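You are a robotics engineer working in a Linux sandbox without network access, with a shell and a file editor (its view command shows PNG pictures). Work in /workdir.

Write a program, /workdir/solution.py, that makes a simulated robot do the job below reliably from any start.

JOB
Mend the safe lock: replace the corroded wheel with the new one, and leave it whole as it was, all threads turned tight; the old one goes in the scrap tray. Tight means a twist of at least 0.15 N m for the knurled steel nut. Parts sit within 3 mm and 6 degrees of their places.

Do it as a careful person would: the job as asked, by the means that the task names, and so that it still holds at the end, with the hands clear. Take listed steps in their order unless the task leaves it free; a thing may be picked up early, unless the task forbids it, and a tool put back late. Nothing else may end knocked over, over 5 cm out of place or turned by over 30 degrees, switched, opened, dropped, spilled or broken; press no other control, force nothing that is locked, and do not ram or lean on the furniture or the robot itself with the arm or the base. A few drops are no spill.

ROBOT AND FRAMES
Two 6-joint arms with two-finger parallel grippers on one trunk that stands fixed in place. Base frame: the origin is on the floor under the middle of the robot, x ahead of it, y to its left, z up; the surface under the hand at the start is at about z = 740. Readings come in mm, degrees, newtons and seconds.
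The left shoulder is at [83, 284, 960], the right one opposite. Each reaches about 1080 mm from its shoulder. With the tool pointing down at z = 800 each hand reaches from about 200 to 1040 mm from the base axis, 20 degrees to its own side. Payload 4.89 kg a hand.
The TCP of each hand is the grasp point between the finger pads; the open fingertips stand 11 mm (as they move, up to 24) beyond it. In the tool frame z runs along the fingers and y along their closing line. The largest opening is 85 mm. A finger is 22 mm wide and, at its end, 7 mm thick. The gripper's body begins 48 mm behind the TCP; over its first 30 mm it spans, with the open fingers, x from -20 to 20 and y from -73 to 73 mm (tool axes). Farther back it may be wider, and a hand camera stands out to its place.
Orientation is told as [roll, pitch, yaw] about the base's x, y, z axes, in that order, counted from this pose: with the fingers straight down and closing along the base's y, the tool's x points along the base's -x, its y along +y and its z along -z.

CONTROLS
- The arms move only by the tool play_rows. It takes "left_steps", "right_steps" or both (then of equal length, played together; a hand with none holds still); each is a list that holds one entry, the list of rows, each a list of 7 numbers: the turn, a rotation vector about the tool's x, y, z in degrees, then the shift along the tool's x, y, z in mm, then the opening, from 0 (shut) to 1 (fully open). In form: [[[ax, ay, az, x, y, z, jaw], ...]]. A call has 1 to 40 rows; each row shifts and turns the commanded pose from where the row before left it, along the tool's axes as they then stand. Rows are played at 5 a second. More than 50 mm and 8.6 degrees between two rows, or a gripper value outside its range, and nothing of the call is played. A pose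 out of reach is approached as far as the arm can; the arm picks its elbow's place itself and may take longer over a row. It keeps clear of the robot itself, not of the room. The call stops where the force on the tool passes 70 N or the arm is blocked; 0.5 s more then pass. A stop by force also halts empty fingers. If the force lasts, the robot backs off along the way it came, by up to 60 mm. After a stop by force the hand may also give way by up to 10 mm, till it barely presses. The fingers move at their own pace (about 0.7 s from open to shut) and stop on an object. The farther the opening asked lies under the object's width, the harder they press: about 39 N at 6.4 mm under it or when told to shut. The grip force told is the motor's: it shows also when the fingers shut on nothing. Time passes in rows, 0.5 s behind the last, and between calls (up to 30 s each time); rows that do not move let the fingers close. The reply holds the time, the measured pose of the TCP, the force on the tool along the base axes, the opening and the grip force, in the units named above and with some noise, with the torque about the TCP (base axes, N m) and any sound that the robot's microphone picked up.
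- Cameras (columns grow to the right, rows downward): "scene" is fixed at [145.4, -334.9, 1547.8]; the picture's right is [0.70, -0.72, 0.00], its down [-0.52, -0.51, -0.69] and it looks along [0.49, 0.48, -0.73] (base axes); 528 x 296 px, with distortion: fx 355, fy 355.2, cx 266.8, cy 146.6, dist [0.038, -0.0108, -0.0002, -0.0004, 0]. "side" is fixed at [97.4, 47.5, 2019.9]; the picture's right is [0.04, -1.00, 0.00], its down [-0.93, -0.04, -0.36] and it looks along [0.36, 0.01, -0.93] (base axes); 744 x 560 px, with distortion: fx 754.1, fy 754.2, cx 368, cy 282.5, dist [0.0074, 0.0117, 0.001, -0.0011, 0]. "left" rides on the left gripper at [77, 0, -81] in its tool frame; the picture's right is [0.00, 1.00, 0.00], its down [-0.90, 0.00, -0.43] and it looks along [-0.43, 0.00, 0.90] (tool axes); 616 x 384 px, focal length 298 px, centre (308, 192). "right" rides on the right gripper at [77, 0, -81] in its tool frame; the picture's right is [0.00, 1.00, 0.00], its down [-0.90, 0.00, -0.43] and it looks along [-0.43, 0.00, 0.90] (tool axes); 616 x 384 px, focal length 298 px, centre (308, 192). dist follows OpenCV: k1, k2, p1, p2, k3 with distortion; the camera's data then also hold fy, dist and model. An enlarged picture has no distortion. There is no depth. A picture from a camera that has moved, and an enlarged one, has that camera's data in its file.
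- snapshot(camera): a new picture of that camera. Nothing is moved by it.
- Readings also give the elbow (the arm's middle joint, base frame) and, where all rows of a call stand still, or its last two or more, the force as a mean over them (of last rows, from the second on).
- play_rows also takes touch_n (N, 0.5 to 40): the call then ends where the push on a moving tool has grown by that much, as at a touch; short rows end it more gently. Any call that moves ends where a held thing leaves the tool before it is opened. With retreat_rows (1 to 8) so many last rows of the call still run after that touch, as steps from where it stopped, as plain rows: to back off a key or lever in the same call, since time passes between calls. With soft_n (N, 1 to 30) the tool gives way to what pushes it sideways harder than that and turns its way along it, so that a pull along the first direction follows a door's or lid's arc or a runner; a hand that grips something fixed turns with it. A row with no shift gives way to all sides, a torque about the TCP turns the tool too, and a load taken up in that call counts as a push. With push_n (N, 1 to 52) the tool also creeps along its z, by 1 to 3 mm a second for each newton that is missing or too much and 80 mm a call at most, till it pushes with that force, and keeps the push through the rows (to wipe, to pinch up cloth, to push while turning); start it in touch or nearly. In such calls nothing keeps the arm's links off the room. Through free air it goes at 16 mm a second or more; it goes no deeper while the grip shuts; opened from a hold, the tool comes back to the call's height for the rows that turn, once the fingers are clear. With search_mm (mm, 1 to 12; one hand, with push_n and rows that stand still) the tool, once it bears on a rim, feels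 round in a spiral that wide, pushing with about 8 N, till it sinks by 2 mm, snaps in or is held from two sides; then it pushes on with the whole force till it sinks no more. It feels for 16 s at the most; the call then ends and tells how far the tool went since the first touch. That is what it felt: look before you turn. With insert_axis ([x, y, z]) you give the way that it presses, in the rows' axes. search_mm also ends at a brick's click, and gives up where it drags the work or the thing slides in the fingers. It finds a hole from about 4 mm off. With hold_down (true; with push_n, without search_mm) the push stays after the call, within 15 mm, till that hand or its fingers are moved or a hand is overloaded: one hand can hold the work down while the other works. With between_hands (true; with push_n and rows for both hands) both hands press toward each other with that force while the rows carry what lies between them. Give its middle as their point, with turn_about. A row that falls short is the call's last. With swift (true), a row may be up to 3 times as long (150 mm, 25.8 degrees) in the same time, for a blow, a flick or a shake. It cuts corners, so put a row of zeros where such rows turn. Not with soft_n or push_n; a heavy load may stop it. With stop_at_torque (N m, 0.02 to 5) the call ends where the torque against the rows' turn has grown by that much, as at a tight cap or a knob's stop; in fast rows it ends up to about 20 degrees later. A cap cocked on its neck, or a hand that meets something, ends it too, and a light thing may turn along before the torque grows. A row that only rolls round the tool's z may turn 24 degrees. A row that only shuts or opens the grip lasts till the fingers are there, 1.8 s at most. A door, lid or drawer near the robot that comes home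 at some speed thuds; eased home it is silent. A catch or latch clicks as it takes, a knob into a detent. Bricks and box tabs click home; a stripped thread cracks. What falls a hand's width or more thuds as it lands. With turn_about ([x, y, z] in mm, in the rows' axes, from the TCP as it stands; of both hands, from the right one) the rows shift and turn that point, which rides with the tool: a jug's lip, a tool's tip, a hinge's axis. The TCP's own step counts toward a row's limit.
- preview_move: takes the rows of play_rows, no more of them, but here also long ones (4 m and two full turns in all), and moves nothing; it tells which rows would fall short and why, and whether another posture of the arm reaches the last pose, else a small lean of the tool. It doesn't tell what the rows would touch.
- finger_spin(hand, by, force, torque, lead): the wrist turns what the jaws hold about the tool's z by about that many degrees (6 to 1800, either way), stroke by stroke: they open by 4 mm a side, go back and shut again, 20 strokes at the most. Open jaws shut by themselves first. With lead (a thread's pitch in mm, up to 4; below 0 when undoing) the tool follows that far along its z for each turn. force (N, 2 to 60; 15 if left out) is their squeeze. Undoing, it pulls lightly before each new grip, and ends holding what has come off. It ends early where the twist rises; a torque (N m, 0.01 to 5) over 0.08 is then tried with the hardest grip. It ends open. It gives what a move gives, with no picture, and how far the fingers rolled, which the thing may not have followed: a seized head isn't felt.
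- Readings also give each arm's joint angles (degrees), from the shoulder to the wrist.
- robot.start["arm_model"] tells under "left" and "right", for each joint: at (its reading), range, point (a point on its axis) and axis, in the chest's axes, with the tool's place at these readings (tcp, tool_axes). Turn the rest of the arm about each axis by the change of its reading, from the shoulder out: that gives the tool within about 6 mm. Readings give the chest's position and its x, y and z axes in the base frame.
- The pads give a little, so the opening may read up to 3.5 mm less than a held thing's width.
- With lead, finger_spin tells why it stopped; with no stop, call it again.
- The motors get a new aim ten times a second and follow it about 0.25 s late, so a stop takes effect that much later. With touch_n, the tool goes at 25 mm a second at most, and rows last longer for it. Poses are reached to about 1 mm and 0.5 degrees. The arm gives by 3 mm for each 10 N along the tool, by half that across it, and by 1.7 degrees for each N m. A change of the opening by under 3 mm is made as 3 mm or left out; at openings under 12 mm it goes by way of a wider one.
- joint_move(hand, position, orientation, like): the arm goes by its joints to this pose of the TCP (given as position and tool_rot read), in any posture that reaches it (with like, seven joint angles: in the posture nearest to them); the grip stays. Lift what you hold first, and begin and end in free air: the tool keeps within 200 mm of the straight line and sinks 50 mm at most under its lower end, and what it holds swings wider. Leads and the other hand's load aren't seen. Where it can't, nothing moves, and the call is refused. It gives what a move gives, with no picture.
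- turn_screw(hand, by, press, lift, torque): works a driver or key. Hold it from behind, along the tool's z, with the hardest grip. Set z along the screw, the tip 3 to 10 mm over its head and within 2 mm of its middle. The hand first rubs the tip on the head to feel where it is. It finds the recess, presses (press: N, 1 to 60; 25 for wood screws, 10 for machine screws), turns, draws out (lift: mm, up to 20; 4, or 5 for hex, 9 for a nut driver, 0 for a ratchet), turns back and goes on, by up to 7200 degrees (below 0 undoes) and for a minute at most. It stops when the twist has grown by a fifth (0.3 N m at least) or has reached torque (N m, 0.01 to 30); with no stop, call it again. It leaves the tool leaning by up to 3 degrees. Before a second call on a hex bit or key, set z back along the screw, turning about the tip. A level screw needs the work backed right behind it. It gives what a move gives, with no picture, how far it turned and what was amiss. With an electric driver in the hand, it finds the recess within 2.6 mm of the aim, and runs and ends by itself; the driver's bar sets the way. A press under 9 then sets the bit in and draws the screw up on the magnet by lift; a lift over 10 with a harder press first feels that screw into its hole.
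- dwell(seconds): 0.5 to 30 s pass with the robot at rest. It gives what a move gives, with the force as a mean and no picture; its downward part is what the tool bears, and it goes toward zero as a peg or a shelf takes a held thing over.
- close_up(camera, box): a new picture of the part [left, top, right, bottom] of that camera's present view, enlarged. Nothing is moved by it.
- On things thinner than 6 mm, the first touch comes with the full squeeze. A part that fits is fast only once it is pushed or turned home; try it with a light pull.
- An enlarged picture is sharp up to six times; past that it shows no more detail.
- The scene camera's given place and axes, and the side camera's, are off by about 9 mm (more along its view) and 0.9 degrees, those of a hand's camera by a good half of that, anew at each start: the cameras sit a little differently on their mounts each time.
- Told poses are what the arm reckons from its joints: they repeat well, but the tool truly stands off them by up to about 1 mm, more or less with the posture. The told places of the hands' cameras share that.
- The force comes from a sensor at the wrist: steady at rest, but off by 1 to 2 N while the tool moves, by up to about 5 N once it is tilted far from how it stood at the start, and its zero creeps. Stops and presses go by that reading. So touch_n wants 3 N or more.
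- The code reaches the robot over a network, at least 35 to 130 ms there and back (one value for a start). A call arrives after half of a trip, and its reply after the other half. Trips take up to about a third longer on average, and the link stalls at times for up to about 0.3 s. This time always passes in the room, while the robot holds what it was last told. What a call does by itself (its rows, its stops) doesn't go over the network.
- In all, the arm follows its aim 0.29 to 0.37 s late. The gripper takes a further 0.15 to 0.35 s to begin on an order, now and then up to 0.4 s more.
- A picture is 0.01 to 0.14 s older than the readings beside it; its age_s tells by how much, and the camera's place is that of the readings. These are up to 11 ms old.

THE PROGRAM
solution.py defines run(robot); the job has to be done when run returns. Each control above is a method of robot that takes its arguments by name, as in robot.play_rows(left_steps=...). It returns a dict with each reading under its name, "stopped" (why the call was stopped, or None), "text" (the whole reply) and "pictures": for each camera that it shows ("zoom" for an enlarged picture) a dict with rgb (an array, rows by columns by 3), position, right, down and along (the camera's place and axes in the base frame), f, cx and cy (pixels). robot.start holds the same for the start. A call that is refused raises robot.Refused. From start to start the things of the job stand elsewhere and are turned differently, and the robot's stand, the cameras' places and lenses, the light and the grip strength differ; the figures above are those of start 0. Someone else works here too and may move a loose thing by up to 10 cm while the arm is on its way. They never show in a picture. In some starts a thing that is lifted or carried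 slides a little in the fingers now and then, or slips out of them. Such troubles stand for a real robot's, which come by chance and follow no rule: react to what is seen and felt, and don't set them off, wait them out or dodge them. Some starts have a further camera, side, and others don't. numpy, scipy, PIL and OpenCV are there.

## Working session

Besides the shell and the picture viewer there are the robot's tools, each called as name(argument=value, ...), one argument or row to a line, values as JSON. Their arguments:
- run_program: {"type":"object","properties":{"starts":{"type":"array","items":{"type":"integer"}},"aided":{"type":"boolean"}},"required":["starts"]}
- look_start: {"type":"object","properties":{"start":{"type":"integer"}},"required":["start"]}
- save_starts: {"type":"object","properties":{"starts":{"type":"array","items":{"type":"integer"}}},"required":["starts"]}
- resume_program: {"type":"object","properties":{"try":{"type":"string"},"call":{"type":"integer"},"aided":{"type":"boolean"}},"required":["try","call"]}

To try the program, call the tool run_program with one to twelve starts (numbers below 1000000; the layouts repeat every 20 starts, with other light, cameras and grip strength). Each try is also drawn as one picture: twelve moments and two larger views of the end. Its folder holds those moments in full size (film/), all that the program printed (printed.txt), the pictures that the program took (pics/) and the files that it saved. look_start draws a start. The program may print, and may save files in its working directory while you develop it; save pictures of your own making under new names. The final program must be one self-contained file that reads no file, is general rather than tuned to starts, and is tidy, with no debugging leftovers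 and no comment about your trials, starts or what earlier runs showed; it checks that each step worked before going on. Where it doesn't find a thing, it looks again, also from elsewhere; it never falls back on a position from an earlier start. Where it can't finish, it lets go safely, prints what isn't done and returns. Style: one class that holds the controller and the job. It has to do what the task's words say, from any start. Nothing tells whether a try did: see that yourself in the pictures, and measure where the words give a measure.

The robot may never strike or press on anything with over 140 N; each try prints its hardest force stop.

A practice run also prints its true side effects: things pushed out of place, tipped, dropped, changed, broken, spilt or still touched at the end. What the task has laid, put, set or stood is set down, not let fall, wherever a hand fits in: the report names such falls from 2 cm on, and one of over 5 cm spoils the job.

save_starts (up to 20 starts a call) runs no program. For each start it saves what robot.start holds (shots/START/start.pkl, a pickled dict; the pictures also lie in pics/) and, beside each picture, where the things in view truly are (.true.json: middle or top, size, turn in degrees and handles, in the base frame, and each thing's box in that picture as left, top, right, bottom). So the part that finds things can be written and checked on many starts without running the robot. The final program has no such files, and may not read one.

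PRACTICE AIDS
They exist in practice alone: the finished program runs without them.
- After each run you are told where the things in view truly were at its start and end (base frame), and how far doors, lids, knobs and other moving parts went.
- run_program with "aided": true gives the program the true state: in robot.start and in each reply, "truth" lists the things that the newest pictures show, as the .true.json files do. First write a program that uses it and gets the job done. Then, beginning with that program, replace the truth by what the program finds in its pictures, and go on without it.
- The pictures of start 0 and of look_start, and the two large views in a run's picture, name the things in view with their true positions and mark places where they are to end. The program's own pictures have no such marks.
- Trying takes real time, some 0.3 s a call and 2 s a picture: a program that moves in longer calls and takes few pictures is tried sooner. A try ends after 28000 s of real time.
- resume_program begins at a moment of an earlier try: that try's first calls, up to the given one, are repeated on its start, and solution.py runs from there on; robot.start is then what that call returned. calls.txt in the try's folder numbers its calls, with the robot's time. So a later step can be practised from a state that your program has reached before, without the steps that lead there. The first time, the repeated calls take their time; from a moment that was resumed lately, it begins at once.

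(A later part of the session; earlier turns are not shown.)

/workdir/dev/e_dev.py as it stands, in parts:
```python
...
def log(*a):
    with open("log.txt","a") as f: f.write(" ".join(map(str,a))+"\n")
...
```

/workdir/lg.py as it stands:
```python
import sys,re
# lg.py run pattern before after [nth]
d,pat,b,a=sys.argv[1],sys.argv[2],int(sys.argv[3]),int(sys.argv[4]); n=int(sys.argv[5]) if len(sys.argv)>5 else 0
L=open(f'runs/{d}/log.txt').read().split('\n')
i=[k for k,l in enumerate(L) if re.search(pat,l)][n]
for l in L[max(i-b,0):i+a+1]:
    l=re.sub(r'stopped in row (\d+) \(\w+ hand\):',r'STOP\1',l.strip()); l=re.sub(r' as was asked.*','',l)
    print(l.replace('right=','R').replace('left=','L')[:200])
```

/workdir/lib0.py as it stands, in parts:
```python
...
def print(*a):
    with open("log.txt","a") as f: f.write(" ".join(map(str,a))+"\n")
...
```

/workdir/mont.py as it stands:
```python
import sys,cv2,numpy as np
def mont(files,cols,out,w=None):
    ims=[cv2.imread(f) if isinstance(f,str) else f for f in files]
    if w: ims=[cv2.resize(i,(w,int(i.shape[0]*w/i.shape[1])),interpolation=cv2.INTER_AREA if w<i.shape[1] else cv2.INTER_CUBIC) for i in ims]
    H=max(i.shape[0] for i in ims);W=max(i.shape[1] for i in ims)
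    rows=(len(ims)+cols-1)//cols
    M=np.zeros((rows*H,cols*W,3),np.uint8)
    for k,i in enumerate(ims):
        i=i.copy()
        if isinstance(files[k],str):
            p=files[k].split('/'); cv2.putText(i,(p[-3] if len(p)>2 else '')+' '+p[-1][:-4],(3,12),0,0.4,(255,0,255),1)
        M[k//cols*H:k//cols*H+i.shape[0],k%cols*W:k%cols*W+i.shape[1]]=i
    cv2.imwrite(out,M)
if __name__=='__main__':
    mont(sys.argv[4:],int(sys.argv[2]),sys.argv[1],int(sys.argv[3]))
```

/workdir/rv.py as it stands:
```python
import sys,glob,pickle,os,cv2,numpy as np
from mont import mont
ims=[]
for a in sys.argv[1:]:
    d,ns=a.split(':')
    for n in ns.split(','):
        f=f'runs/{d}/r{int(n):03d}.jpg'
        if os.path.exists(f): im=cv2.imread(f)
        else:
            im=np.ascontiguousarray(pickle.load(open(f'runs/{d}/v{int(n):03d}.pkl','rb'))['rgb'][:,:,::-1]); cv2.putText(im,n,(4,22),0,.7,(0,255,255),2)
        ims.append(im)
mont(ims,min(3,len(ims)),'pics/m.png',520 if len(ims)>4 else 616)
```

```bash
cd /workdir; python3 lg.py 017_start14 "INJECT drive cam in" 0 95 | grep -v "^c[0-9]"; grep -h "inspect drive cam" runs/017_start{1,4,5,12}/log.txt | cut -c1-150 | awk 'NR%3==0' | head -24
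```

```text
!!! INJECT drive cam in [-187.7 78.3 31.8|r0.1 p-0.4 y0.2] call 334
!!! SETBACK feed the drive cam slipped out of the fingers
RECOVER
LOCATE lock
rec #83 lock 0.69 [735.7 18.9 0.1|r-0.0 p0.0 y0.0] n=3 0.8s
rec #84 lock 0.69 [735.8 18.7 -0.3|r-0.1 p0.0 y0.0] n=3 0.9s
inspect lock [735.7 18.8 -0.2|r-0.1 p0.1 y0.0]
PUT_IN drive cam
PICK_UPRIGHT drive cam [735.8 32.9 41.8|r-0.1 p0.1 y0.0]
PICK drive cam
APPROACH drive cam
LOCATE drive cam
rec #85 drive cam 0.76 [735.5 33.0 33.0|r0.1 p-0.6 y2.8] n=9 0.4s
rec #86 drive cam 0.69 [734.6 32.5 34.0|r0.3 p-1.1 y3.4] n=9 0.4s
inspect drive cam [735.3 33.0 33.0|r-0.6 p-0.3 y2.7] err [181.2 -63.   33.5] true tilt 0 yaw 0.0
rec #87 drive cam 0.81 [735.7 33.2 33.0|r-0.6 p-0.3 y2.7] n=1 0.3s
approach -> 26
rec #88 drive cam 0.76 [735.8 33.6 60.1|r-0.4 p-0.5 y2.4] n=10 0.2s
held [0.2 0.2 -29.1|r0.1 p-0.3 y-0.3]
FEED drive cam 1.8
rec #89 lock 0.63 [735.7 19.4 -0.1|r-0.1 p0.1 y-0.1] n=1 0.3s
rec #90 drive cam 0.77 [735.4 33.1 63.7|r-0.1 p-0.1 y-0.1] n=10 0.2s
held [0.5 0.4 -29.5|r0.2 p-0.5 y-0.4]
SITS_RIGHT drive cam
LOCATE lock
rec #91 lock 0.58 [735.6 19.0 0.0|r-0.0 p0.1 y0.1] n=3 1.1s
rec #92 lock 0.59 [736.0 18.8 -0.4|r-0.1 p0.0 y0.1] n=3 1.1s
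inspect lock [735.9 18.8 -0.5|r-0.1 p0.0 y0.1]
rec #93 drive cam 0.79 [735.4 33.0 32.8|r-0.1 p-0.4 y-0.4] n=9 0.5s
rec #94 drive cam 0.80 [735.8 33.0 32.6|r-0.4 p-0.2 y0.0] n=9 0.5s
inspect drive cam [735.6 33.0 32.7|r-0.3 p-0.4 y-0.2] err [181.5 -63.   33.2] true tilt 0 yaw 0.0
rec #95 drive cam 0.81 [735.7 32.9 32.4|r-0.1 p-0.7 y-0.7] n=9 0.5s
rec #96 drive cam 0.80 [735.5 33.1 33.1|r-0.7 p0.3 y-0.1] n=9 0.4s
inspect drive cam [735.4 32.9 33.2|r-0.4 p-0.3 y-0.3] err [181.3 -63.   33.7] true tilt 0 yaw 0.0
sits_right -> False
!!! SETBACK put_in the drive cam does not sit right
RECOVER
LOCATE lock
rec #97 lock 0.72 [735.6 19.1 -0.1|r-0.0 p0.1 y0.1] n=3 1.0s
rec #98 lock 0.72 [735.5 19.0 -0.4|r-0.1 p0.1 y0.1] n=3 1.0s
inspect lock [735.6 19.0 -0.4|r-0.1 p0.1 y0.1]
PUT_IN drive cam
PICK_UPRIGHT drive cam [735.7 33.1 41.6|r-0.1 p0.1 y0.1]
PICK drive cam
APPROACH drive cam
LOCATE drive cam
rec #99 drive cam 0.83 [736.1 32.1 29.3|r-5.6 p-3.5 y7.8] n=9 0.4s
rec #100 drive cam 0.80 [735.8 33.0 32.4|r-0.4 p-0.4 y-0.3] n=9 0.4s
inspect drive cam [736.0 32.3 29.8|r-4.9 p-3.4 y7.8] err [181.6 -63.4  30.3] true tilt 0 yaw 0.0
rec #101 drive cam 0.64 [734.6 32.8 29.8|r-4.9 p-3.4 y7.2] n=1 0.3s
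approach -> 26
rec #102 drive cam 0.75 [736.6 32.8 59.7|r-4.3 p-3.3 y-1.5] n=10 0.2s
held [2.2 0.1 -29.0|r0.1 p0.8 y-8.2]
FEED drive cam 1.8
rec #103 lock 0.61 [735.6 19.3 -0.2|r-0.1 p0.1 y0.0] n=1 0.3s
rec #104 drive cam 0.74 [735.0 33.5 64.3|r-0.2 p0.3 y0.5] n=10 0.2s
held [1.8 0.6 -28.6|r0.1 p1.0 y-8.0]
     inspect drive cam [734.1 -66.5 32.5|r-1.1 p-2.0 y-0.7] err [80.9 33.6 33. ] true tilt 0 yaw 0.0
     inspect drive cam [734.0 -66.5 32.3|r-0.2 p-0.8 y2.5] err [80.9 33.5 32.8] true tilt 0 yaw 0.0
     inspect drive cam [734.0 -66.8 32.9|r-0.1 p-0.4 y0.2] err [80.8 33.2 33.4] true tilt 0 yaw 0.0
     inspect drive cam [734.0 -66.5 32.0|r-1.4 p-2.5 y-1.0] err [80.7 33.6 32.5] true tilt 0 yaw 0.0
     inspect drive cam [733.8 -66.8 32.8|r-0.1 p-0.6 y-0.5] err [80.7 33.2 33.3] true tilt 0 yaw 0.0
     inspect drive cam [734.0 -66.8 32.3|r-0.5 p-1.2 y-0.1] err [80.9 33.3 32.8] true tilt 0 yaw 0.0
     inspect drive cam [734.4 -66.7 32.5|r-0.5 p-0.6 y6.6] err [81.3 33.3 33. ] true tilt 0 yaw 0.0
     inspect drive cam [488.7 92.2 -0.9|r0.2 p0.5 y0.3] err [-0.4  0.2 -0.4] true tilt 0 yaw 0.0
     inspect drive cam [634.7 33.3 31.8|r2.2 p-0.1 y-1.8] err [131.6 -51.9  32.3] true tilt 0 yaw 0.0
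     inspect drive cam [634.9 33.5 31.3|r0.6 p-0.2 y-2.3] err [131.8 -51.6  31.8] true tilt 0 yaw 0.0
     inspect drive cam [634.3 33.4 31.3|r-0.1 p-1.0 y-0.2] err [131.1 -50.6  31.8] true tilt 0 yaw 0.0
     inspect drive cam [635.0 33.4 31.4|r-0.0 p-0.5 y-1.9] err [131.8 -50.6  31.9] true tilt 0 yaw 0.0
     inspect drive cam [634.5 33.2 31.5|r-0.0 p-0.4 y-7.9] err [131.4 -50.7  32. ] true tilt 0 yaw 0.0
     inspect drive cam [635.2 33.2 31.2|r0.9 p-1.7 y0.1] err [132.  -50.9  31.7] true tilt 0 yaw 0.0
     inspect drive cam [634.7 32.8 31.6|r-0.1 p-0.5 y3.4] err [131.6 -51.2  32.1] true tilt 0 yaw 0.0
     inspect drive cam [589.1 28.2 20.6|r-7.2 p-55.6 y10.0] err [ 0.4  0.1 -0.9] true tilt 56 yaw 4.0
     inspect drive cam [634.9 83.1 31.2|r-0.1 p-0.8 y-1.4] err [81.8 78.1 24.7] true tilt 16 yaw -3.0
     inspect drive cam [634.8 83.5 31.6|r0.1 p-0.6 y-3.3] err [81.7 78.5 25.1] true tilt 16 yaw -3.0
     inspect drive cam [634.8 83.6 31.4|r0.2 p-0.8 y0.6] err [81.6 78.6 24.9] true tilt 16 yaw -3.0
     inspect drive cam [635.5 81.7 31.9|r0.5 p0.3 y-12.0] err [82.5 76.7 25.4] true tilt 16 yaw -3.0
     inspect drive cam [635.6 82.1 26.7|r1.4 p-4.9 y-0.5] err [82.2 77.  20.2] true tilt 16 yaw -3.0
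     inspect drive cam [635.2 82.3 31.6|r-0.7 p-1.2 y14.0] err [82.  77.3 25.1] true tilt 16 yaw -3.0
     inspect drive cam [432.2 -206.4 -1.1|r-0.2 p-0.0 y-0.5] err [ 0.1  0.6 -0.6] true tilt 0 yaw -1.0
     inspect drive cam [634.9 -16.1 32.5|r-0.5 p-0.7 y1.9] err [63.7 28.  25. ] true tilt 17 yaw -27.0
```

```bash
cd /workdir && for s in 0 16; do echo == $s; python3 lg.py 017_start$s "missed the drop arm" 13 0 0| cut -c1-150;  python3 lg.py 017_start$s "missed the drop arm" 7 0 2| cut -c1-150; python3 lg.py 017_start$s "missed the drop arm" 7 0 5| cut -c1-150; done
```

```text
== 0
c309 L16 t582 [578.5 81.1 115.0|r-0.3 p0.0 y0.1] F 0.7 -0.7 -0.3 Tz 0.04 w 85.3 0.1
c311 L8 t585 [578.4 -18.9 114.7|r-0.1 p0.1 y0.1] F 1.1 0.1 -0.5 Tz 0.02 w 85.3 0.1
rec #75 drop arm 0.85 [574.4 17.7 -1.2|r-0.5 p-1.4 y11.6] n=9 0.2s
rec #76 drop arm 0.85 [574.1 17.9 -1.0|r0.9 p-1.2 y12.0] n=9 0.2s
inspect drop arm [574.3 17.8 -1.2|r-0.0 p-1.4 y11.6] err [ 1.  -0.2 -1.2] true tilt 0 yaw 12.0
c313 L15 t590 [573.8 17.4 52.3|r1.3 p0.2 y-78.4] F 0.6 -0.7 0.0 Tz 0.03 w 21.2 0.1
rec #77 drop arm 0.80 [574.0 17.8 -1.2|r-0.1 p-1.4 y11.8] n=1 0.1s
c315 L1 t591 [573.8 17.3 42.2|r1.3 p0.1 y-78.3] F 0.9 -0.4 0.3 Tz 0.02 w 21.2 0.0
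c316 L7 touch_n=4 t592 [574.0 17.1 35.6|r1.4 p0.1 y-78.3] F 0.9 -0.3 0.8 Tz 0.04 w 21.2 0.0 STOP5 TOUCH
c317 L1 t594 [574.1 17.3 36.4|r1.3 p0.1 y-78.3] F 0.7 -0.3 0.0 Tz 0.03 w 21.2 0.1
approach -> 12
c318 L1 t595 [573.5 16.8 36.4|r1.5 p-0.1 y-78.3] F 1.2 -0.3 0.2 Tz 0.02 w 0.0 30.7
c319 L1 t596 [573.5 16.8 36.4|r1.5 p-0.1 y-78.3] F 1.2 -0.3 0.4 Tz 0.02 w 20.9 0.2
!!! SETBACK pick the fingers missed the drop arm
rec #87 drop arm 0.78 [573.7 17.5 -0.8|r0.2 p-1.4 y11.7] n=1 0.1s
c349 L1 t646 [572.0 17.2 41.7|r-1.2 p-0.1 y101.8] F 1.1 0.0 0.1 Tz 0.03 w 20.9 0.0
c350 L7 touch_n=4 t647 [572.0 17.5 35.5|r-1.2 p-0.1 y101.8] F 0.6 -0.8 1.0 Tz 0.01 w 20.9 0.1 STOP5 TOUCH
c351 L1 t648 [572.1 17.5 36.5|r-1.2 p-0.1 y101.8] F 0.7 -0.4 -0.2 Tz 0.01 w 20.9 0.0
approach -> 12
c352 L1 t650 [572.2 17.5 36.5|r-1.2 p-0.1 y101.8] F 0.6 -0.7 0.1 Tz 0.02 w 0.0 31.4
c353 L1 t651 [572.2 17.5 36.5|r-1.2 p-0.1 y101.8] F 0.6 -0.7 -0.2 Tz 0.02 w 20.9 0.1
!!! SETBACK pick the fingers missed the drop arm
rec #102 drop arm 0.78 [573.8 17.9 -1.0|r-0.0 p-1.4 y11.8] n=1 0.1s
c400 L1 t729 [573.3 17.6 42.3|r1.1 p0.1 y-78.3] F 1.1 -0.4 0.3 Tz 0.03 w 21.6 0.1
c401 L7 touch_n=4 t730 [573.4 17.7 35.4|r1.1 p0.1 y-78.3] F 0.5 -0.6 0.8 Tz 0.04 w 21.6 0.2 STOP5 TOUCH
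c402 L1 t731 [573.5 17.8 36.4|r1.1 p0.1 y-78.3] F 0.8 -0.4 0.4 Tz 0.03 w 21.6 0.2
approach -> 12
c403 L1 t733 [572.4 17.2 36.6|r1.4 p-0.3 y-78.3] F 1.0 -0.7 0.5 Tz 0.03 w 0.0 31.7
c404 L1 t734 [572.4 17.2 36.6|r1.4 p-0.3 y-78.3] F 1.0 -0.8 0.4 Tz 0.02 w 20.9 0.1
!!! SETBACK pick the fingers missed the drop arm
== 16
c275 L16 t516 [576.8 5.6 113.1|r0.1 p0.0 y-0.1] F 0.0 -0.6 -0.1 Tz 0.01 w 85.2 0.1
c277 L8 t518 [575.9 -94.7 113.1|r0.1 p0.0 y0.0] F 0.1 -0.9 -0.2 Tz 0.02 w 85.2 0.0
rec #66 drop arm 0.85 [573.1 -33.3 -1.8|r1.9 p1.6 y152.8] n=9 0.2s
rec #67 drop arm 0.81 [573.4 -32.8 -1.8|r-1.4 p1.0 y153.8] n=9 0.2s
inspect drop arm [573.4 -32.9 -1.9|r-1.1 p1.3 y153.8] err [-0.2 -0.2 -2.1] true tilt 0 yaw 154.0
c279 L14 t523 [572.2 -32.8 52.0|r-1.3 p-1.2 y63.9] F -0.2 -0.8 -0.1 Tz 0.02 w 20.8 0.1
rec #68 drop arm 0.79 [573.2 -32.8 -1.9|r-1.1 p1.4 y153.7] n=1 0.1s
c281 L1 t524 [572.3 -32.9 41.1|r-1.3 p-1.2 y63.9] F -0.1 -0.5 0.1 Tz 0.02 w 20.8 0.1
c282 L7 touch_n=4 t525 [572.6 -33.2 35.5|r-1.4 p-1.2 y63.9] F -0.2 -0.9 0.9 Tz 0.02 w 20.8 0.1 STOP4 TOUCH
c283 L1 t526 [572.5 -33.0 36.6|r-1.4 p-1.2 y63.9] F -0.1 -0.9 -0.1 Tz 0.02 w 20.8 0.0
approach -> 12
c284 L1 t527 [572.5 -33.0 36.6|r-1.4 p-1.2 y63.4] F -0.1 -0.7 0.0 Tz 0.02 w 0.0 29.9
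c285 L1 t528 [572.5 -33.0 36.7|r-1.4 p-1.2 y63.4] F 0.0 -0.6 -0.3 Tz 0.02 w 20.8 0.0
!!! SETBACK pick the fingers missed the drop arm
rec #78 drop arm 0.74 [573.1 -33.0 -0.9|r0.8 p0.9 y153.4] n=1 0.1s
c315 L1 t575 [572.7 -32.1 41.9|r0.8 p-0.7 y-116.8] F -0.1 -0.7 0.0 Tz 0.0 w 21.5 0.0
c316 L7 touch_n=4 t576 [572.6 -32.1 35.7|r0.8 p-0.7 y-116.8] F -0.1 -0.7 0.5 Tz 0.02 w 21.5 0.1 STOP5 TOUCH
c317 L1 t577 [572.8 -32.1 36.7|r0.8 p-0.7 y-116.8] F 0.2 -1.0 -0.1 Tz 0.03 w 21.5 0.0
approach -> 12
c318 L1 t578 [572.8 -32.1 36.7|r0.8 p-0.7 y-116.8] F 0.3 -0.7 -0.1 Tz 0.03 w 0.0 30.8
c319 L1 t580 [572.8 -32.1 36.7|r0.8 p-0.7 y-116.8] F 0.3 -0.6 0.0 Tz 0.03 w 20.8 0.0
!!! SETBACK pick the fingers missed the drop arm
rec #93 drop arm 0.76 [573.0 -33.0 -1.3|r-0.2 p1.3 y153.2] n=1 0.1s
c366 L1 t654 [572.4 -33.0 41.3|r-1.3 p-0.3 y63.6] F 0.5 -0.8 0.2 Tz 0.04 w 21.2 0.0
c367 L7 touch_n=4 t656 [572.8 -33.0 35.3|r-1.4 p-0.3 y63.4] F 0.1 -0.7 0.8 Tz 0.03 w 21.2 0.0 STOP5 TOUCH
c368 L1 t656 [572.8 -32.9 36.4|r-1.4 p-0.3 y63.4] F 0.3 -0.6 0.1 Tz 0.01 w 21.2 0.0
approach -> 12
c369 L1 t658 [572.9 -32.9 36.5|r-1.4 p-0.3 y63.4] F 0.4 -0.6 0.1 Tz 0.01 w 0.0 27.5
c370 L1 t659 [572.9 -32.9 36.5|r-1.4 p-0.3 y63.4] F 0.3 -0.5 0.1 Tz 0.01 w 20.8 0.1
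!!! SETBACK pick the fingers missed the drop arm
```

```bash
cd /workdir && for f in $(grep -l "slipped out" runs/01[0-5]*/log.txt); do d=$(basename $(dirname $f)); n=$(grep -c "SETBACK.*slipped out" $f); for k in $(seq 0 $((n-1))); do echo "== $d lock $(grep -m1 'CAL' $f | sed 's/.*table//')"; python3 lg.py $d "SETBACK.*slipped out" 9 0 $k | grep "^c[0-9]\|SETBACK" | tail -3 | cut -c1-170; done; done
```

```text
== 011_start2 lock  740.50 [684.8 70.1 0.0|r0.0 p0.0 y0.2]
c306 L24 t555 [633.1 46.9 112.2|r0.8 p0.4 y61.2] F 0.2 0.4 -0.2 Tz -0.02 w 0.0 20.1 STOP12 the held thing left the tool; the commanded
c307 L1 t556 [633.2 46.9 112.1|r0.8 p0.3 y61.2] F 0.2 0.2 -0.5 Tz -0.03 w 34.0 0.0
!!! SETBACK feed the nut slipped out of the fingers
== 011_start2 lock  740.50 [684.8 70.1 0.0|r0.0 p0.0 y0.2]
c551 L4 touch_n=9 t1163 [711.5 110.8 112.3|r-0.3 p0.7 y147.7] F -0.1 0.1 -0.9 Tz -0.04 w 0.0 22.3
c552 L1 t1165 [711.5 110.8 112.4|r-0.3 p0.7 y147.7] F -0.1 0.2 -1.1 Tz -0.03 w 34.0 0.0
!!! SETBACK pick the nut slipped out of the fingers
== 015_start15 lock  741.00 [685.1 70.2 0.0|r0.0 p0.0 y0.1]
c337 L13 t610 [553.4 43.1 125.7|r0.4 p0.3 y-0.2] F -0.6 -0.2 -0.9 Tz 0.0 w 0.0 17.3 STOP6 the held thing left the tool; the commanded p
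c338 L1 t612 [553.4 43.2 125.6|r0.5 p0.2 y-0.2] F -0.8 -0.2 -0.9 Tz 0.0 w 36.0 0.1
!!! SETBACK feed the cover slipped out of the fingers
== 015_start3 lock  740.10 [734.4 -29.9 0.0|r0.0 p0.0 y0.2]
c368 R12 t641 [609.4 -110.7 108.1|r-0.2 p0.1 y-2.1] F 0.2 0.1 0.2 Tz -0.01 w 0.0 27.1 STOP4 the held thing left the tool; the commanded
c369 R1 t642 [609.5 -110.5 107.9|r-0.2 p0.1 y-2.1] F 0.3 0.0 0.3 Tz -0.02 w 35.9 0.0
!!! SETBACK feed the cover slipped out of the fingers
```

```bash
cd /workdir && python3 lg.py 017_start2 "INJECT" 0 45 | grep -v "^c[0-9]" | cut -c1-140; echo; python3 lg.py 017_start3 "INJECT cover" 0 25 | grep -v "^c[0-9]"| cut -c1-140; echo; python3 lg.py 017_start8 "INJECT corroded" 0 2000 | grep  "cross\|inspect corr\|SEARCH\|INJECT\|rec.*corroded wheel 0.[5-9]"| cut -c1-170 | head -30
```

```text
!!! INJECT nut out [26.0 42.4 84.6|r0.2 p-0.2 y147.8] call 147
!!! SETBACK set_down the nut slipped out of the fingers
RECOVER
LOCATE lock
rec #24 lock 0.65 [685.3 70.6 0.1|r0.1 p0.1 y0.0] n=3 0.5s
rec #25 lock 0.66 [685.4 70.2 0.3|r0.0 p0.1 y0.1] n=3 0.5s
inspect lock [685.3 70.5 0.1|r0.1 p0.2 y0.1]
TAKE_OUT nut
PICK nut
APPROACH nut
LOCATE nut
rec #26 nut 0.10 [579.0 -10.6 33.6|r-1.2 p1.8 y-0.1] n=9 0.1s
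rec #27 nut 0.09 [586.9 1.7 25.6|r0.6 p-0.4 y-0.1] n=9 0.1s
inspect nut None err [ 13.9 -70.9  30. ] true tilt 0 yaw -17.0
SEARCH nut [575.9  -0.9  36. ]
rec #29 nut 0.53 [532.1 202.8 65.6|r4.0 p-2.2 y-0.0] n=4 0.1s
rec #29 nut 0.44 [532.2 204.7 78.2|r178.4 p1.9 y-179.9] n=4 0.1s
rec #29 nut 0.48 [534.2 212.3 71.9|r1.7 p86.3 y-100.9] n=144 0.3s
cross nut err [-30.1 132.4  66.1] true tilt 0 yaw -17.0
rec #31 nut 0.41 [553.7 62.5 38.0|r-1.6 p-5.2 y0.1] n=4 0.1s
rec #31 nut 0.32 [548.0 55.6 78.5|r168.0 p-2.6 y-180.0] n=4 0.1s
rec #31 nut 0.27 [557.5 49.6 26.3|r1.0 p83.7 y89.4] n=144 0.3s
rec #32 nut 0.00 None n=4 0.1s
rec #32 nut 0.19 [652.0 21.0 74.0|r178.6 p-2.8 y-179.9] n=4 0.1s
rec #32 nut 0.00 None n=144 0.3s
rec #33 nut 0.26 [650.5 8.4 38.5|r-2.9 p-5.9 y0.2] n=4 0.1s
rec #33 nut 0.22 [659.2 10.0 27.2|r-178.6 p1.4 y-180.0] n=4 0.1s
rec #33 nut 0.49 [668.5 15.7 58.8|r179.6 p89.2 y90.4] n=144 0.3s
rec #34 nut 0.23 [641.5 26.8 39.4|r2.3 p-2.3 y-0.1] n=4 0.1s
rec #34 nut 0.16 [656.9 21.0 71.4|r-172.3 p2.2 y-179.9] n=4 0.1s
rec #34 nut 0.41 [648.6 107.1 49.6|r2.4 p89.9 y128.3] n=144 0.4s
rec #35 nut 0.16 [646.1 -85.1 -2.4|r5.0 p7.6 y0.4] n=4 0.1s
rec #35 nut 0.22 [673.7 -59.9 14.2|r-179.8 p5.6 y179.9] n=4 0.1s

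!!! INJECT cover out [-0.3 -0.4 78.9|r0.0 p0.0 y-0.1] call 220
!!! SETBACK set_down the cover slipped out of the fingers
RECOVER
LOCATE lock
rec #48 lock 0.22 [733.9 -30.5 -0.0|r0.0 p0.0 y-0.5] n=3 1.1s
rec #49 lock 0.15 [733.6 -30.1 0.0|r-0.0 p-0.1 y-1.3] n=3 1.1s
inspect lock None
SEARCH lock [734.  -30.6  36.2]
rec #51 lock 0.17 [931.3 -127.3 -16.7|r-0.4 p-0.3 y0.7] n=180 3.4s
rec #52 lock 0.11 [809.1 -25.5 3.8|r-0.1 p-0.3 y18.0] n=180 3.3s
rec #53 lock 0.11 [812.2 -28.5 -3.2|r-0.4 p-0.2 y17.8] n=180 3.5s
rec #54 lock 0.12 [686.3 -4.1 -8.5|r0.5 p0.4 y115.5] n=180 3.4s
rec #55 lock 0.09 [809.4 -18.1 -0.0|r0.4 p-0.4 y20.7] n=180 3.2s
rec #56 lock 0.17 [680.7 -42.4 10.5|r0.5 p1.0 y-160.7] n=180 3.4s
rec #57 lock 0.13 [686.8 -31.2 6.6|r-0.5 p0.1 y172.1] n=180 3.2s
rec #58 lock 0.15 [726.7 -157.7 -12.0|r0.2 p0.1 y92.0] n=180 3.1s
rec #59 lock 0.16 [681.4 -40.7 -13.6|r0.6 p0.9 y-160.6] n=180 3.4s

!!! INJECT corroded wheel out [0.1 13.4 78.6|r-0.0 p-0.4 y-0.3] call 228
inspect corroded wheel None err [  80.2 -408.5   31.9] true tilt 0 yaw -1.0
SEARCH corroded wheel [ 672.2 -241.5   52.9]
rec #111 corroded wheel 0.53 [609.7 259.1 62.6|r-46.8 p19.0 y18.1] n=64 0.3s
cross corroded wheel err [17.5 95.5 44.5] true tilt 0 yaw -1.0
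inspect corroded wheel None err [  80.2 -408.5   31.9] true tilt 0 yaw -1.0
SEARCH corroded wheel [ 672.2 -241.5   52.9]
rec #150 corroded wheel 0.86 [843.8 -130.6 64.7|r-1.8 p50.3 y-3.0] n=64 0.3s
rec #150 corroded wheel 0.88 [848.8 -130.6 62.9|r-174.3 p-50.3 y172.0] n=64 0.3s
cross corroded wheel err [ 112.2 -114.6   30.7] true tilt 0 yaw 0.0
rec #156 corroded wheel 0.87 [843.4 -151.3 64.8|r-5.8 p50.1 y-8.2] n=64 0.3s
rec #156 corroded wheel 0.89 [849.0 -152.9 62.3|r-177.3 p-50.5 y175.8] n=64 0.3s
cross corroded wheel err [ 111.8 -135.3   30.8] true tilt 0 yaw 0.0
rec #198 corroded wheel 0.57 [613.3 258.7 62.9|r-44.5 p24.2 y23.3] n=64 0.3s
cross corroded wheel err [21.1 95.1 44.9] true tilt 0 yaw -1.0
inspect corroded wheel None err [  80.2 -408.5   31.9] true tilt 0 yaw -1.0
SEARCH corroded wheel [ 672.2 -241.5   52.9]
rec #231 corroded wheel 0.68 [735.2 -15.1 31.7|r0.5 p-0.3 y-0.2] n=4 0.2s
cross corroded wheel [733.6 -16.7 34.4|r0.3 p1.0 y0.3] err [-1.5 -0.8  1.9] true tilt 0 yaw 0.0
rec #233 corroded wheel 0.81 [733.6 -15.9 33.2|r-0.2 p-0.1 y-0.1] n=9 0.4s
rec #234 corroded wheel 0.81 [733.9 -15.9 32.7|r0.1 p-0.3 y-0.0] n=9 0.5s
inspect corroded wheel [733.7 -15.9 33.0|r-0.2 p-0.2 y-0.0] err [-1.4  0.1  0.5] true tilt 0 yaw 0.0
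rec #235 corroded wheel 0.79 [733.7 -16.0 33.1|r-0.1 p-0.1 y-0.0] n=9 0.5s
rec #236 corroded wheel 0.82 [734.1 -15.9 32.8|r-0.1 p-0.4 y-0.1] n=9 0.4s
inspect corroded wheel [733.8 -16.0 33.2|r-0.2 p-0.1 y-0.0] err [-1.3 -0.   0.7] true tilt 0 yaw 0.0
rec #237 corroded wheel 0.81 [733.4 -15.9 33.0|r-0.2 p-0.1 y-0.0] n=1 0.3s
rec #238 corroded wheel 0.77 [734.2 -16.2 60.1|r-0.2 p-0.5 y-0.2] n=10 0.2s
rec #242 corroded wheel 0.83 [673.2 -241.7 2.5|r-0.4 p-0.7 y0.2] n=9 0.4s
rec #243 corroded wheel 0.79 [673.1 -240.6 2.3|r0.6 p-1.1 y-0.4] n=9 0.4s
inspect corroded wheel [672.6 -241.2 4.0|r0.2 p0.0 y0.1] err [-0.5  0.7  0.5] true tilt 0 yaw 0.0
```

```bash
cd /workdir && for a in "6 drop" "13 drop" "13 nut"; do set -- $a; echo == $a; for k in 0 1 2; do python3 lg.py 017_start$1 "missed the $2" 13 0 $k| grep "inspect\|touch\|cross" | cut -c1-150; done; done; python3 - <<'EOF'
import glob,re
for s in (6,13):
    L=open(f'/workdir/runs/017_start{s}/log.txt').read()
    print(re.findall(r'rec #(\d+) drop arm',L)[-3:])
L=open(f'/workdir/runs/017_start13/log.txt').read(); i=L.index('missed the nut'); print(re.findall(r'rec #(\d+) nut',L[:i])[-3:])
EOF
```

```text
== 6 drop
inspect drop arm [691.9 29.0 11.3|r-0.2 p-1.1 y11.3] err [ 0.7  0.  -0.7] true tilt 0 yaw 11.0
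c406 L10 touch_n=4 t706 [690.6 28.5 62.2|r1.3 p-0.4 y-78.6] F -1.8 -0.7 2.7 Tz 0.01 w 21.1 0.0 STOP3 TOUCH
inspect drop arm [692.3 29.3 11.0|r0.4 p-0.9 y11.4] err [ 0.1 -0.7 -1. ] true tilt 0 yaw 11.0
c423 L10 touch_n=4 t732 [691.2 28.6 61.9|r1.7 p0.5 y-78.3] F -1.0 -0.7 3.0 Tz 0.02 w 21.1 0.1 STOP2 TOUCH
inspect drop arm [692.3 29.6 11.7|r0.2 p-0.9 y11.3] err [ 0.1 -0.4 -0.3] true tilt 0 yaw 11.0
c440 L10 touch_n=4 t760 [691.6 28.8 61.7|r-1.5 p-0.1 y101.5] F -1.4 -1.2 2.4 Tz 0.0 w 21.6 0.0 STOP2 TOUCH
== 13 drop
inspect drop arm [682.5 3.2 34.0|r179.8 p1.2 y174.0] err [ 0.5  0.5 -1. ] true tilt 180 yaw -6.0
c647 L7 touch_n=4 t1153 [681.8 16.7 63.9|r0.6 p-0.1 y-6.0] F 0.4 -0.2 1.3 Tz 0.01 w 62.4 0.7 STOP3 TOUCH
inspect drop arm [682.8 3.3 34.1|r179.7 p1.2 y174.1] err [-0.2 -0.4 -0.8] true tilt 180 yaw -6.0
c664 L7 touch_n=4 t1178 [682.5 16.5 63.9|r0.4 p0.1 y-6.0] F 0.1 0.4 1.4 Tz 0.02 w 62.4 0.7 STOP3 TOUCH
inspect drop arm [683.5 3.3 33.5|r179.4 p1.2 y174.3] err [ 0.4 -0.3 -1.3] true tilt 180 yaw -6.0
c681 L7 touch_n=4 t1207 [682.8 16.7 63.6|r-0.9 p0.1 y173.8] F -0.2 0.1 1.4 Tz 0.01 w 62.4 0.5 STOP3 TOUCH
== 13 nut
inspect nut [588.0 33.1 12.2|r-178.4 p0.6 y116.2] err [-0.1 -0.  -0.3] true tilt 180 yaw 234.0
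c118 L7 touch_n=4 t254 [574.5 32.7 25.5|r-0.1 p-32.9 y-0.1] F 1.7 0.0 2.1 Tz 0.0 w 30.8 0.1 STOP7 TOUCH
inspect nut [597.1 32.5 11.5|r-179.5 p0.6 y116.2] err [ 0.1  0.4 -1. ] true tilt 180 yaw 241.0
c135 L7 touch_n=4 t281 [584.7 32.1 25.5|r-0.1 p-32.9 y0.2] F 1.6 -0.3 1.6 Tz 0.03 w 31.3 0.1 STOP6 TOUCH
inspect nut [609.6 34.4 12.0|r179.9 p-0.7 y116.2]
c152 L7 touch_n=4 t307 [600.7 25.3 25.7|r-0.3 p-33.0 y45.2] F 1.5 -1.7 -0.6 Tz 0.16 w 30.8 0.1 STOP6 TOUCH
['184', '185', '186']
['249', '250', '251']
['29', '30', '31']
```

```bash
cd /workdir && python3 rv.py 017_start6:184,186 017_start13:249,251,29,31; python3 lg.py 017_start13 "missed the nut" 12 3 0 | cut -c1-150;  python3 lg.py 017_start13 "missed the nut" 0 60 2 | grep -v "rec #"| cut -c1-130 | tail -38
```

```text
c113 L8 t247 [596.6 -16.9 112.8|r0.0 p0.0 y0.2] F -0.1 -0.2 0.1 Tz 0.0 w 85.2 0.1
rec #29 nut 0.73 [588.0 32.5 11.6|r-179.7 p-2.1 y108.4] n=9 0.1s
rec #30 nut 0.79 [588.1 33.4 11.9|r-178.7 p2.9 y116.1] n=9 0.1s
inspect nut [588.0 33.1 12.2|r-178.4 p0.6 y116.2] err [-0.1 -0.  -0.3] true tilt 180 yaw 234.0
c115 L11 t251 [561.7 32.9 43.7|r-0.2 p-32.9 y0.0] F 1.6 0.4 1.6 Tz -0.01 w 30.8 0.0
rec #31 nut 0.60 [588.1 32.6 12.2|r-178.4 p0.6 y116.1] n=1 0.1s
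c117 L1 t252 [568.2 32.5 34.1|r-0.2 p-32.9 y0.0] F 1.7 -0.3 1.1 Tz 0.03 w 30.8 0.0
c118 L7 touch_n=4 t254 [574.5 32.7 25.5|r-0.1 p-32.9 y-0.1] F 1.7 0.0 2.1 Tz 0.0 w 30.8 0.1 STOP7 TOUCH
c119 L1 t255 [572.8 32.3 26.6|r-0.2 p-32.9 y0.0] F 1.8 0.0 0.6 Tz 0.01 w 30.8 0.0
approach -> 22
c120 L1 t256 [572.3 32.0 29.0|r-0.3 p-33.1 y0.0] F 0.2 -0.4 5.8 Tz 0.01 w 0.0 26.8
c121 L1 t258 [572.2 32.0 29.2|r-0.3 p-33.1 y0.0] F 2.0 -0.3 0.4 Tz 0.02 w 30.8 0.1
!!! SETBACK pick the fingers missed the nut
RECOVER
c122 L1 t260 [572.2 32.0 29.2|r-0.3 p-33.1 y0.0] F 1.8 -0.3 0.4 Tz 0.02 w 36.7 0.0
c123 L3 t261 [572.9 32.4 46.9|r-0.3 p-33.1 y0.0] F 1.7 -0.1 0.8 Tz 0.01 w 36.7 0.1
c168 L1 t330 [616.7 40.1 39.7|r0.0 p-0.1 y-0.2] F -0.1 0.2 0.3 Tz 0.01 w 30.8 0.1
c169 L7 touch_n=4 t333 [616.9 40.1 23.5|r0.0 p-0.1 y0.3] F 0.4 0.2 0.6 Tz 0.01 w 30.8 0.2
approach -> 22
c170 L1 t334 [616.5 40.1 23.9|r0.0 p-0.1 y0.3] F 0.2 0.2 2.0 Tz 0.02 w 21.2 36.4
c171 L3 touch_n=9 t335 [616.5 40.1 34.7|r0.0 p-0.1 y0.3] F 0.2 0.1 -0.3 Tz 0.0 w 21.2 37.3
held [0.2 0.0 -11.9|r179.2 p0.7 y115.9]
SET_ASIDE nut
SET_DOWN [556.2 53.8 16.9|r0.0 p75.0 y-112.9]
c173 L32 t343 [555.8 54.1 46.6|r0.3 p75.0 y-112.8] F 2.3 -3.8 -3.6 Tz 0.44 w 21.2 36.8
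c174 L5 touch_n=4 t345 [555.9 53.6 29.4|r0.2 p74.4 y-113.1] F 2.6 -4.2 -3.9 Tz 0.42 w 21.2 36.5 STOP5 TOUCH
c175 L15 touch_n=4 t346 [555.6 54.1 29.6|r0.0 p74.9 y-113.1] F 0.6 0.6 3.0 Tz 0.15 w 21.2 37.3 STOP1 TOUCH
c176 L1 t347 [555.8 53.8 30.0|r0.2 p74.8 y-112.9] F 2.3 -2.9 -3.2 Tz 0.4 w 21.2 36.6
c177 L1 t348 [555.8 53.8 29.9|r0.2 p74.9 y-112.9] F 2.0 -3.9 -4.1 Tz 0.4 w 31.3 0.0
c178 L4 t350 [555.7 53.9 54.7|r0.2 p74.8 y-112.9] F 2.3 -3.3 -3.7 Tz 0.39 w 31.3 0.0
set_down -> True
TAKE_OUT nut
PICK nut
APPROACH nut
c179 L29 t356 [711.7 112.9 116.6|r0.4 p0.3 y0.2] F -0.4 -0.1 -0.1 Tz 0.01 w 31.3 0.1
c181 L1 t358 [711.9 112.8 105.0|r0.4 p0.4 y0.1] F 0.3 0.2 0.4 Tz 0.02 w 31.3 0.1
c182 L7 touch_n=4 t360 [712.2 112.4 88.4|r0.2 p-0.1 y0.2] F 0.3 -0.2 0.5 Tz 0.01 w 31.3 0.1
approach -> 22
UNSCREW nut 0.0
c183 L1 t361 [712.3 112.4 88.6|r0.2 p-0.1 y0.2] F -0.1 -0.3 0.4 Tz 0.01 w 31.3 0.2
c184 L1 t362 [712.3 111.7 88.7|r-0.2 p0.1 y-0.3] F 0.1 0.0 0.2 Tz 0.01 w 31.3 0.0
c185 L8 t364 [711.9 111.6 89.0|r0.1 p-0.2 y-178.6] F 0.2 0.0 0.3 Tz 0.02 w 31.3 0.1
c186 L1 t366 [712.0 111.8 88.9|r0.1 p-0.3 y-178.6] F 0.1 0.1 -0.1 Tz -0.03 w 21.9 36.7
c187 L15 t369 [712.0 112.0 89.8|r0.0 p-0.1 y147.6] F -0.1 -0.2 -0.2 Tz -0.02 w 21.9 36.9
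c188 L1 t371 [712.0 112.0 89.8|r0.0 p-0.1 y147.6] F 0.3 0.2 -0.2 Tz 0.01 w 29.6 0.0
c189 L1 t372 [712.0 112.0 89.8|r0.0 p-0.1 y147.6] F 0.3 0.2 -0.2 Tz 0.01 w 29.6 0.1
c190 L15 t375 [712.3 112.0 90.3|r0.1 p-0.2 y-178.4] F -0.2 -0.1 -0.2 Tz 0.01 w 29.6 0.1
c191 L1 t377 [712.3 111.9 90.2|r0.1 p-0.2 y-178.4] F 0.2 -0.3 0.2 Tz 0.0 w 21.9 36.8
c192 L15 t381 [711.9 111.8 90.9|r-0.1 p0.2 y147.5] F 0.0 0.1 -0.1 Tz -0.02 w 21.9 36.6
c193 L1 t382 [712.0 111.9 91.0|r0.4 p0.2 y147.5] F 0.1 0.4 -0.2 Tz 0.01 w 30.8 0.0
c194 L1 t383 [711.9 111.7 91.0|r-0.1 p0.2 y147.5] F -0.2 0.2 0.1 Tz 0.01 w 30.8 0.0
c195 L15 t387 [711.6 112.2 90.8|r-0.3 p0.1 y-177.9] F 0.1 0.2 0.1 Tz 0.01 w 30.8 0.1
c196 L1 t388 [711.6 111.8 91.0|r-0.2 p0.2 y-177.8] F 0.3 -2.0 0.4 Tz 0.02 w 21.6 36.5
c197 L15 t392 [712.2 112.0 92.0|r-0.1 p-0.3 y148.2] F -0.1 0.0 -0.2 Tz -0.01 w 21.6 37.2
```

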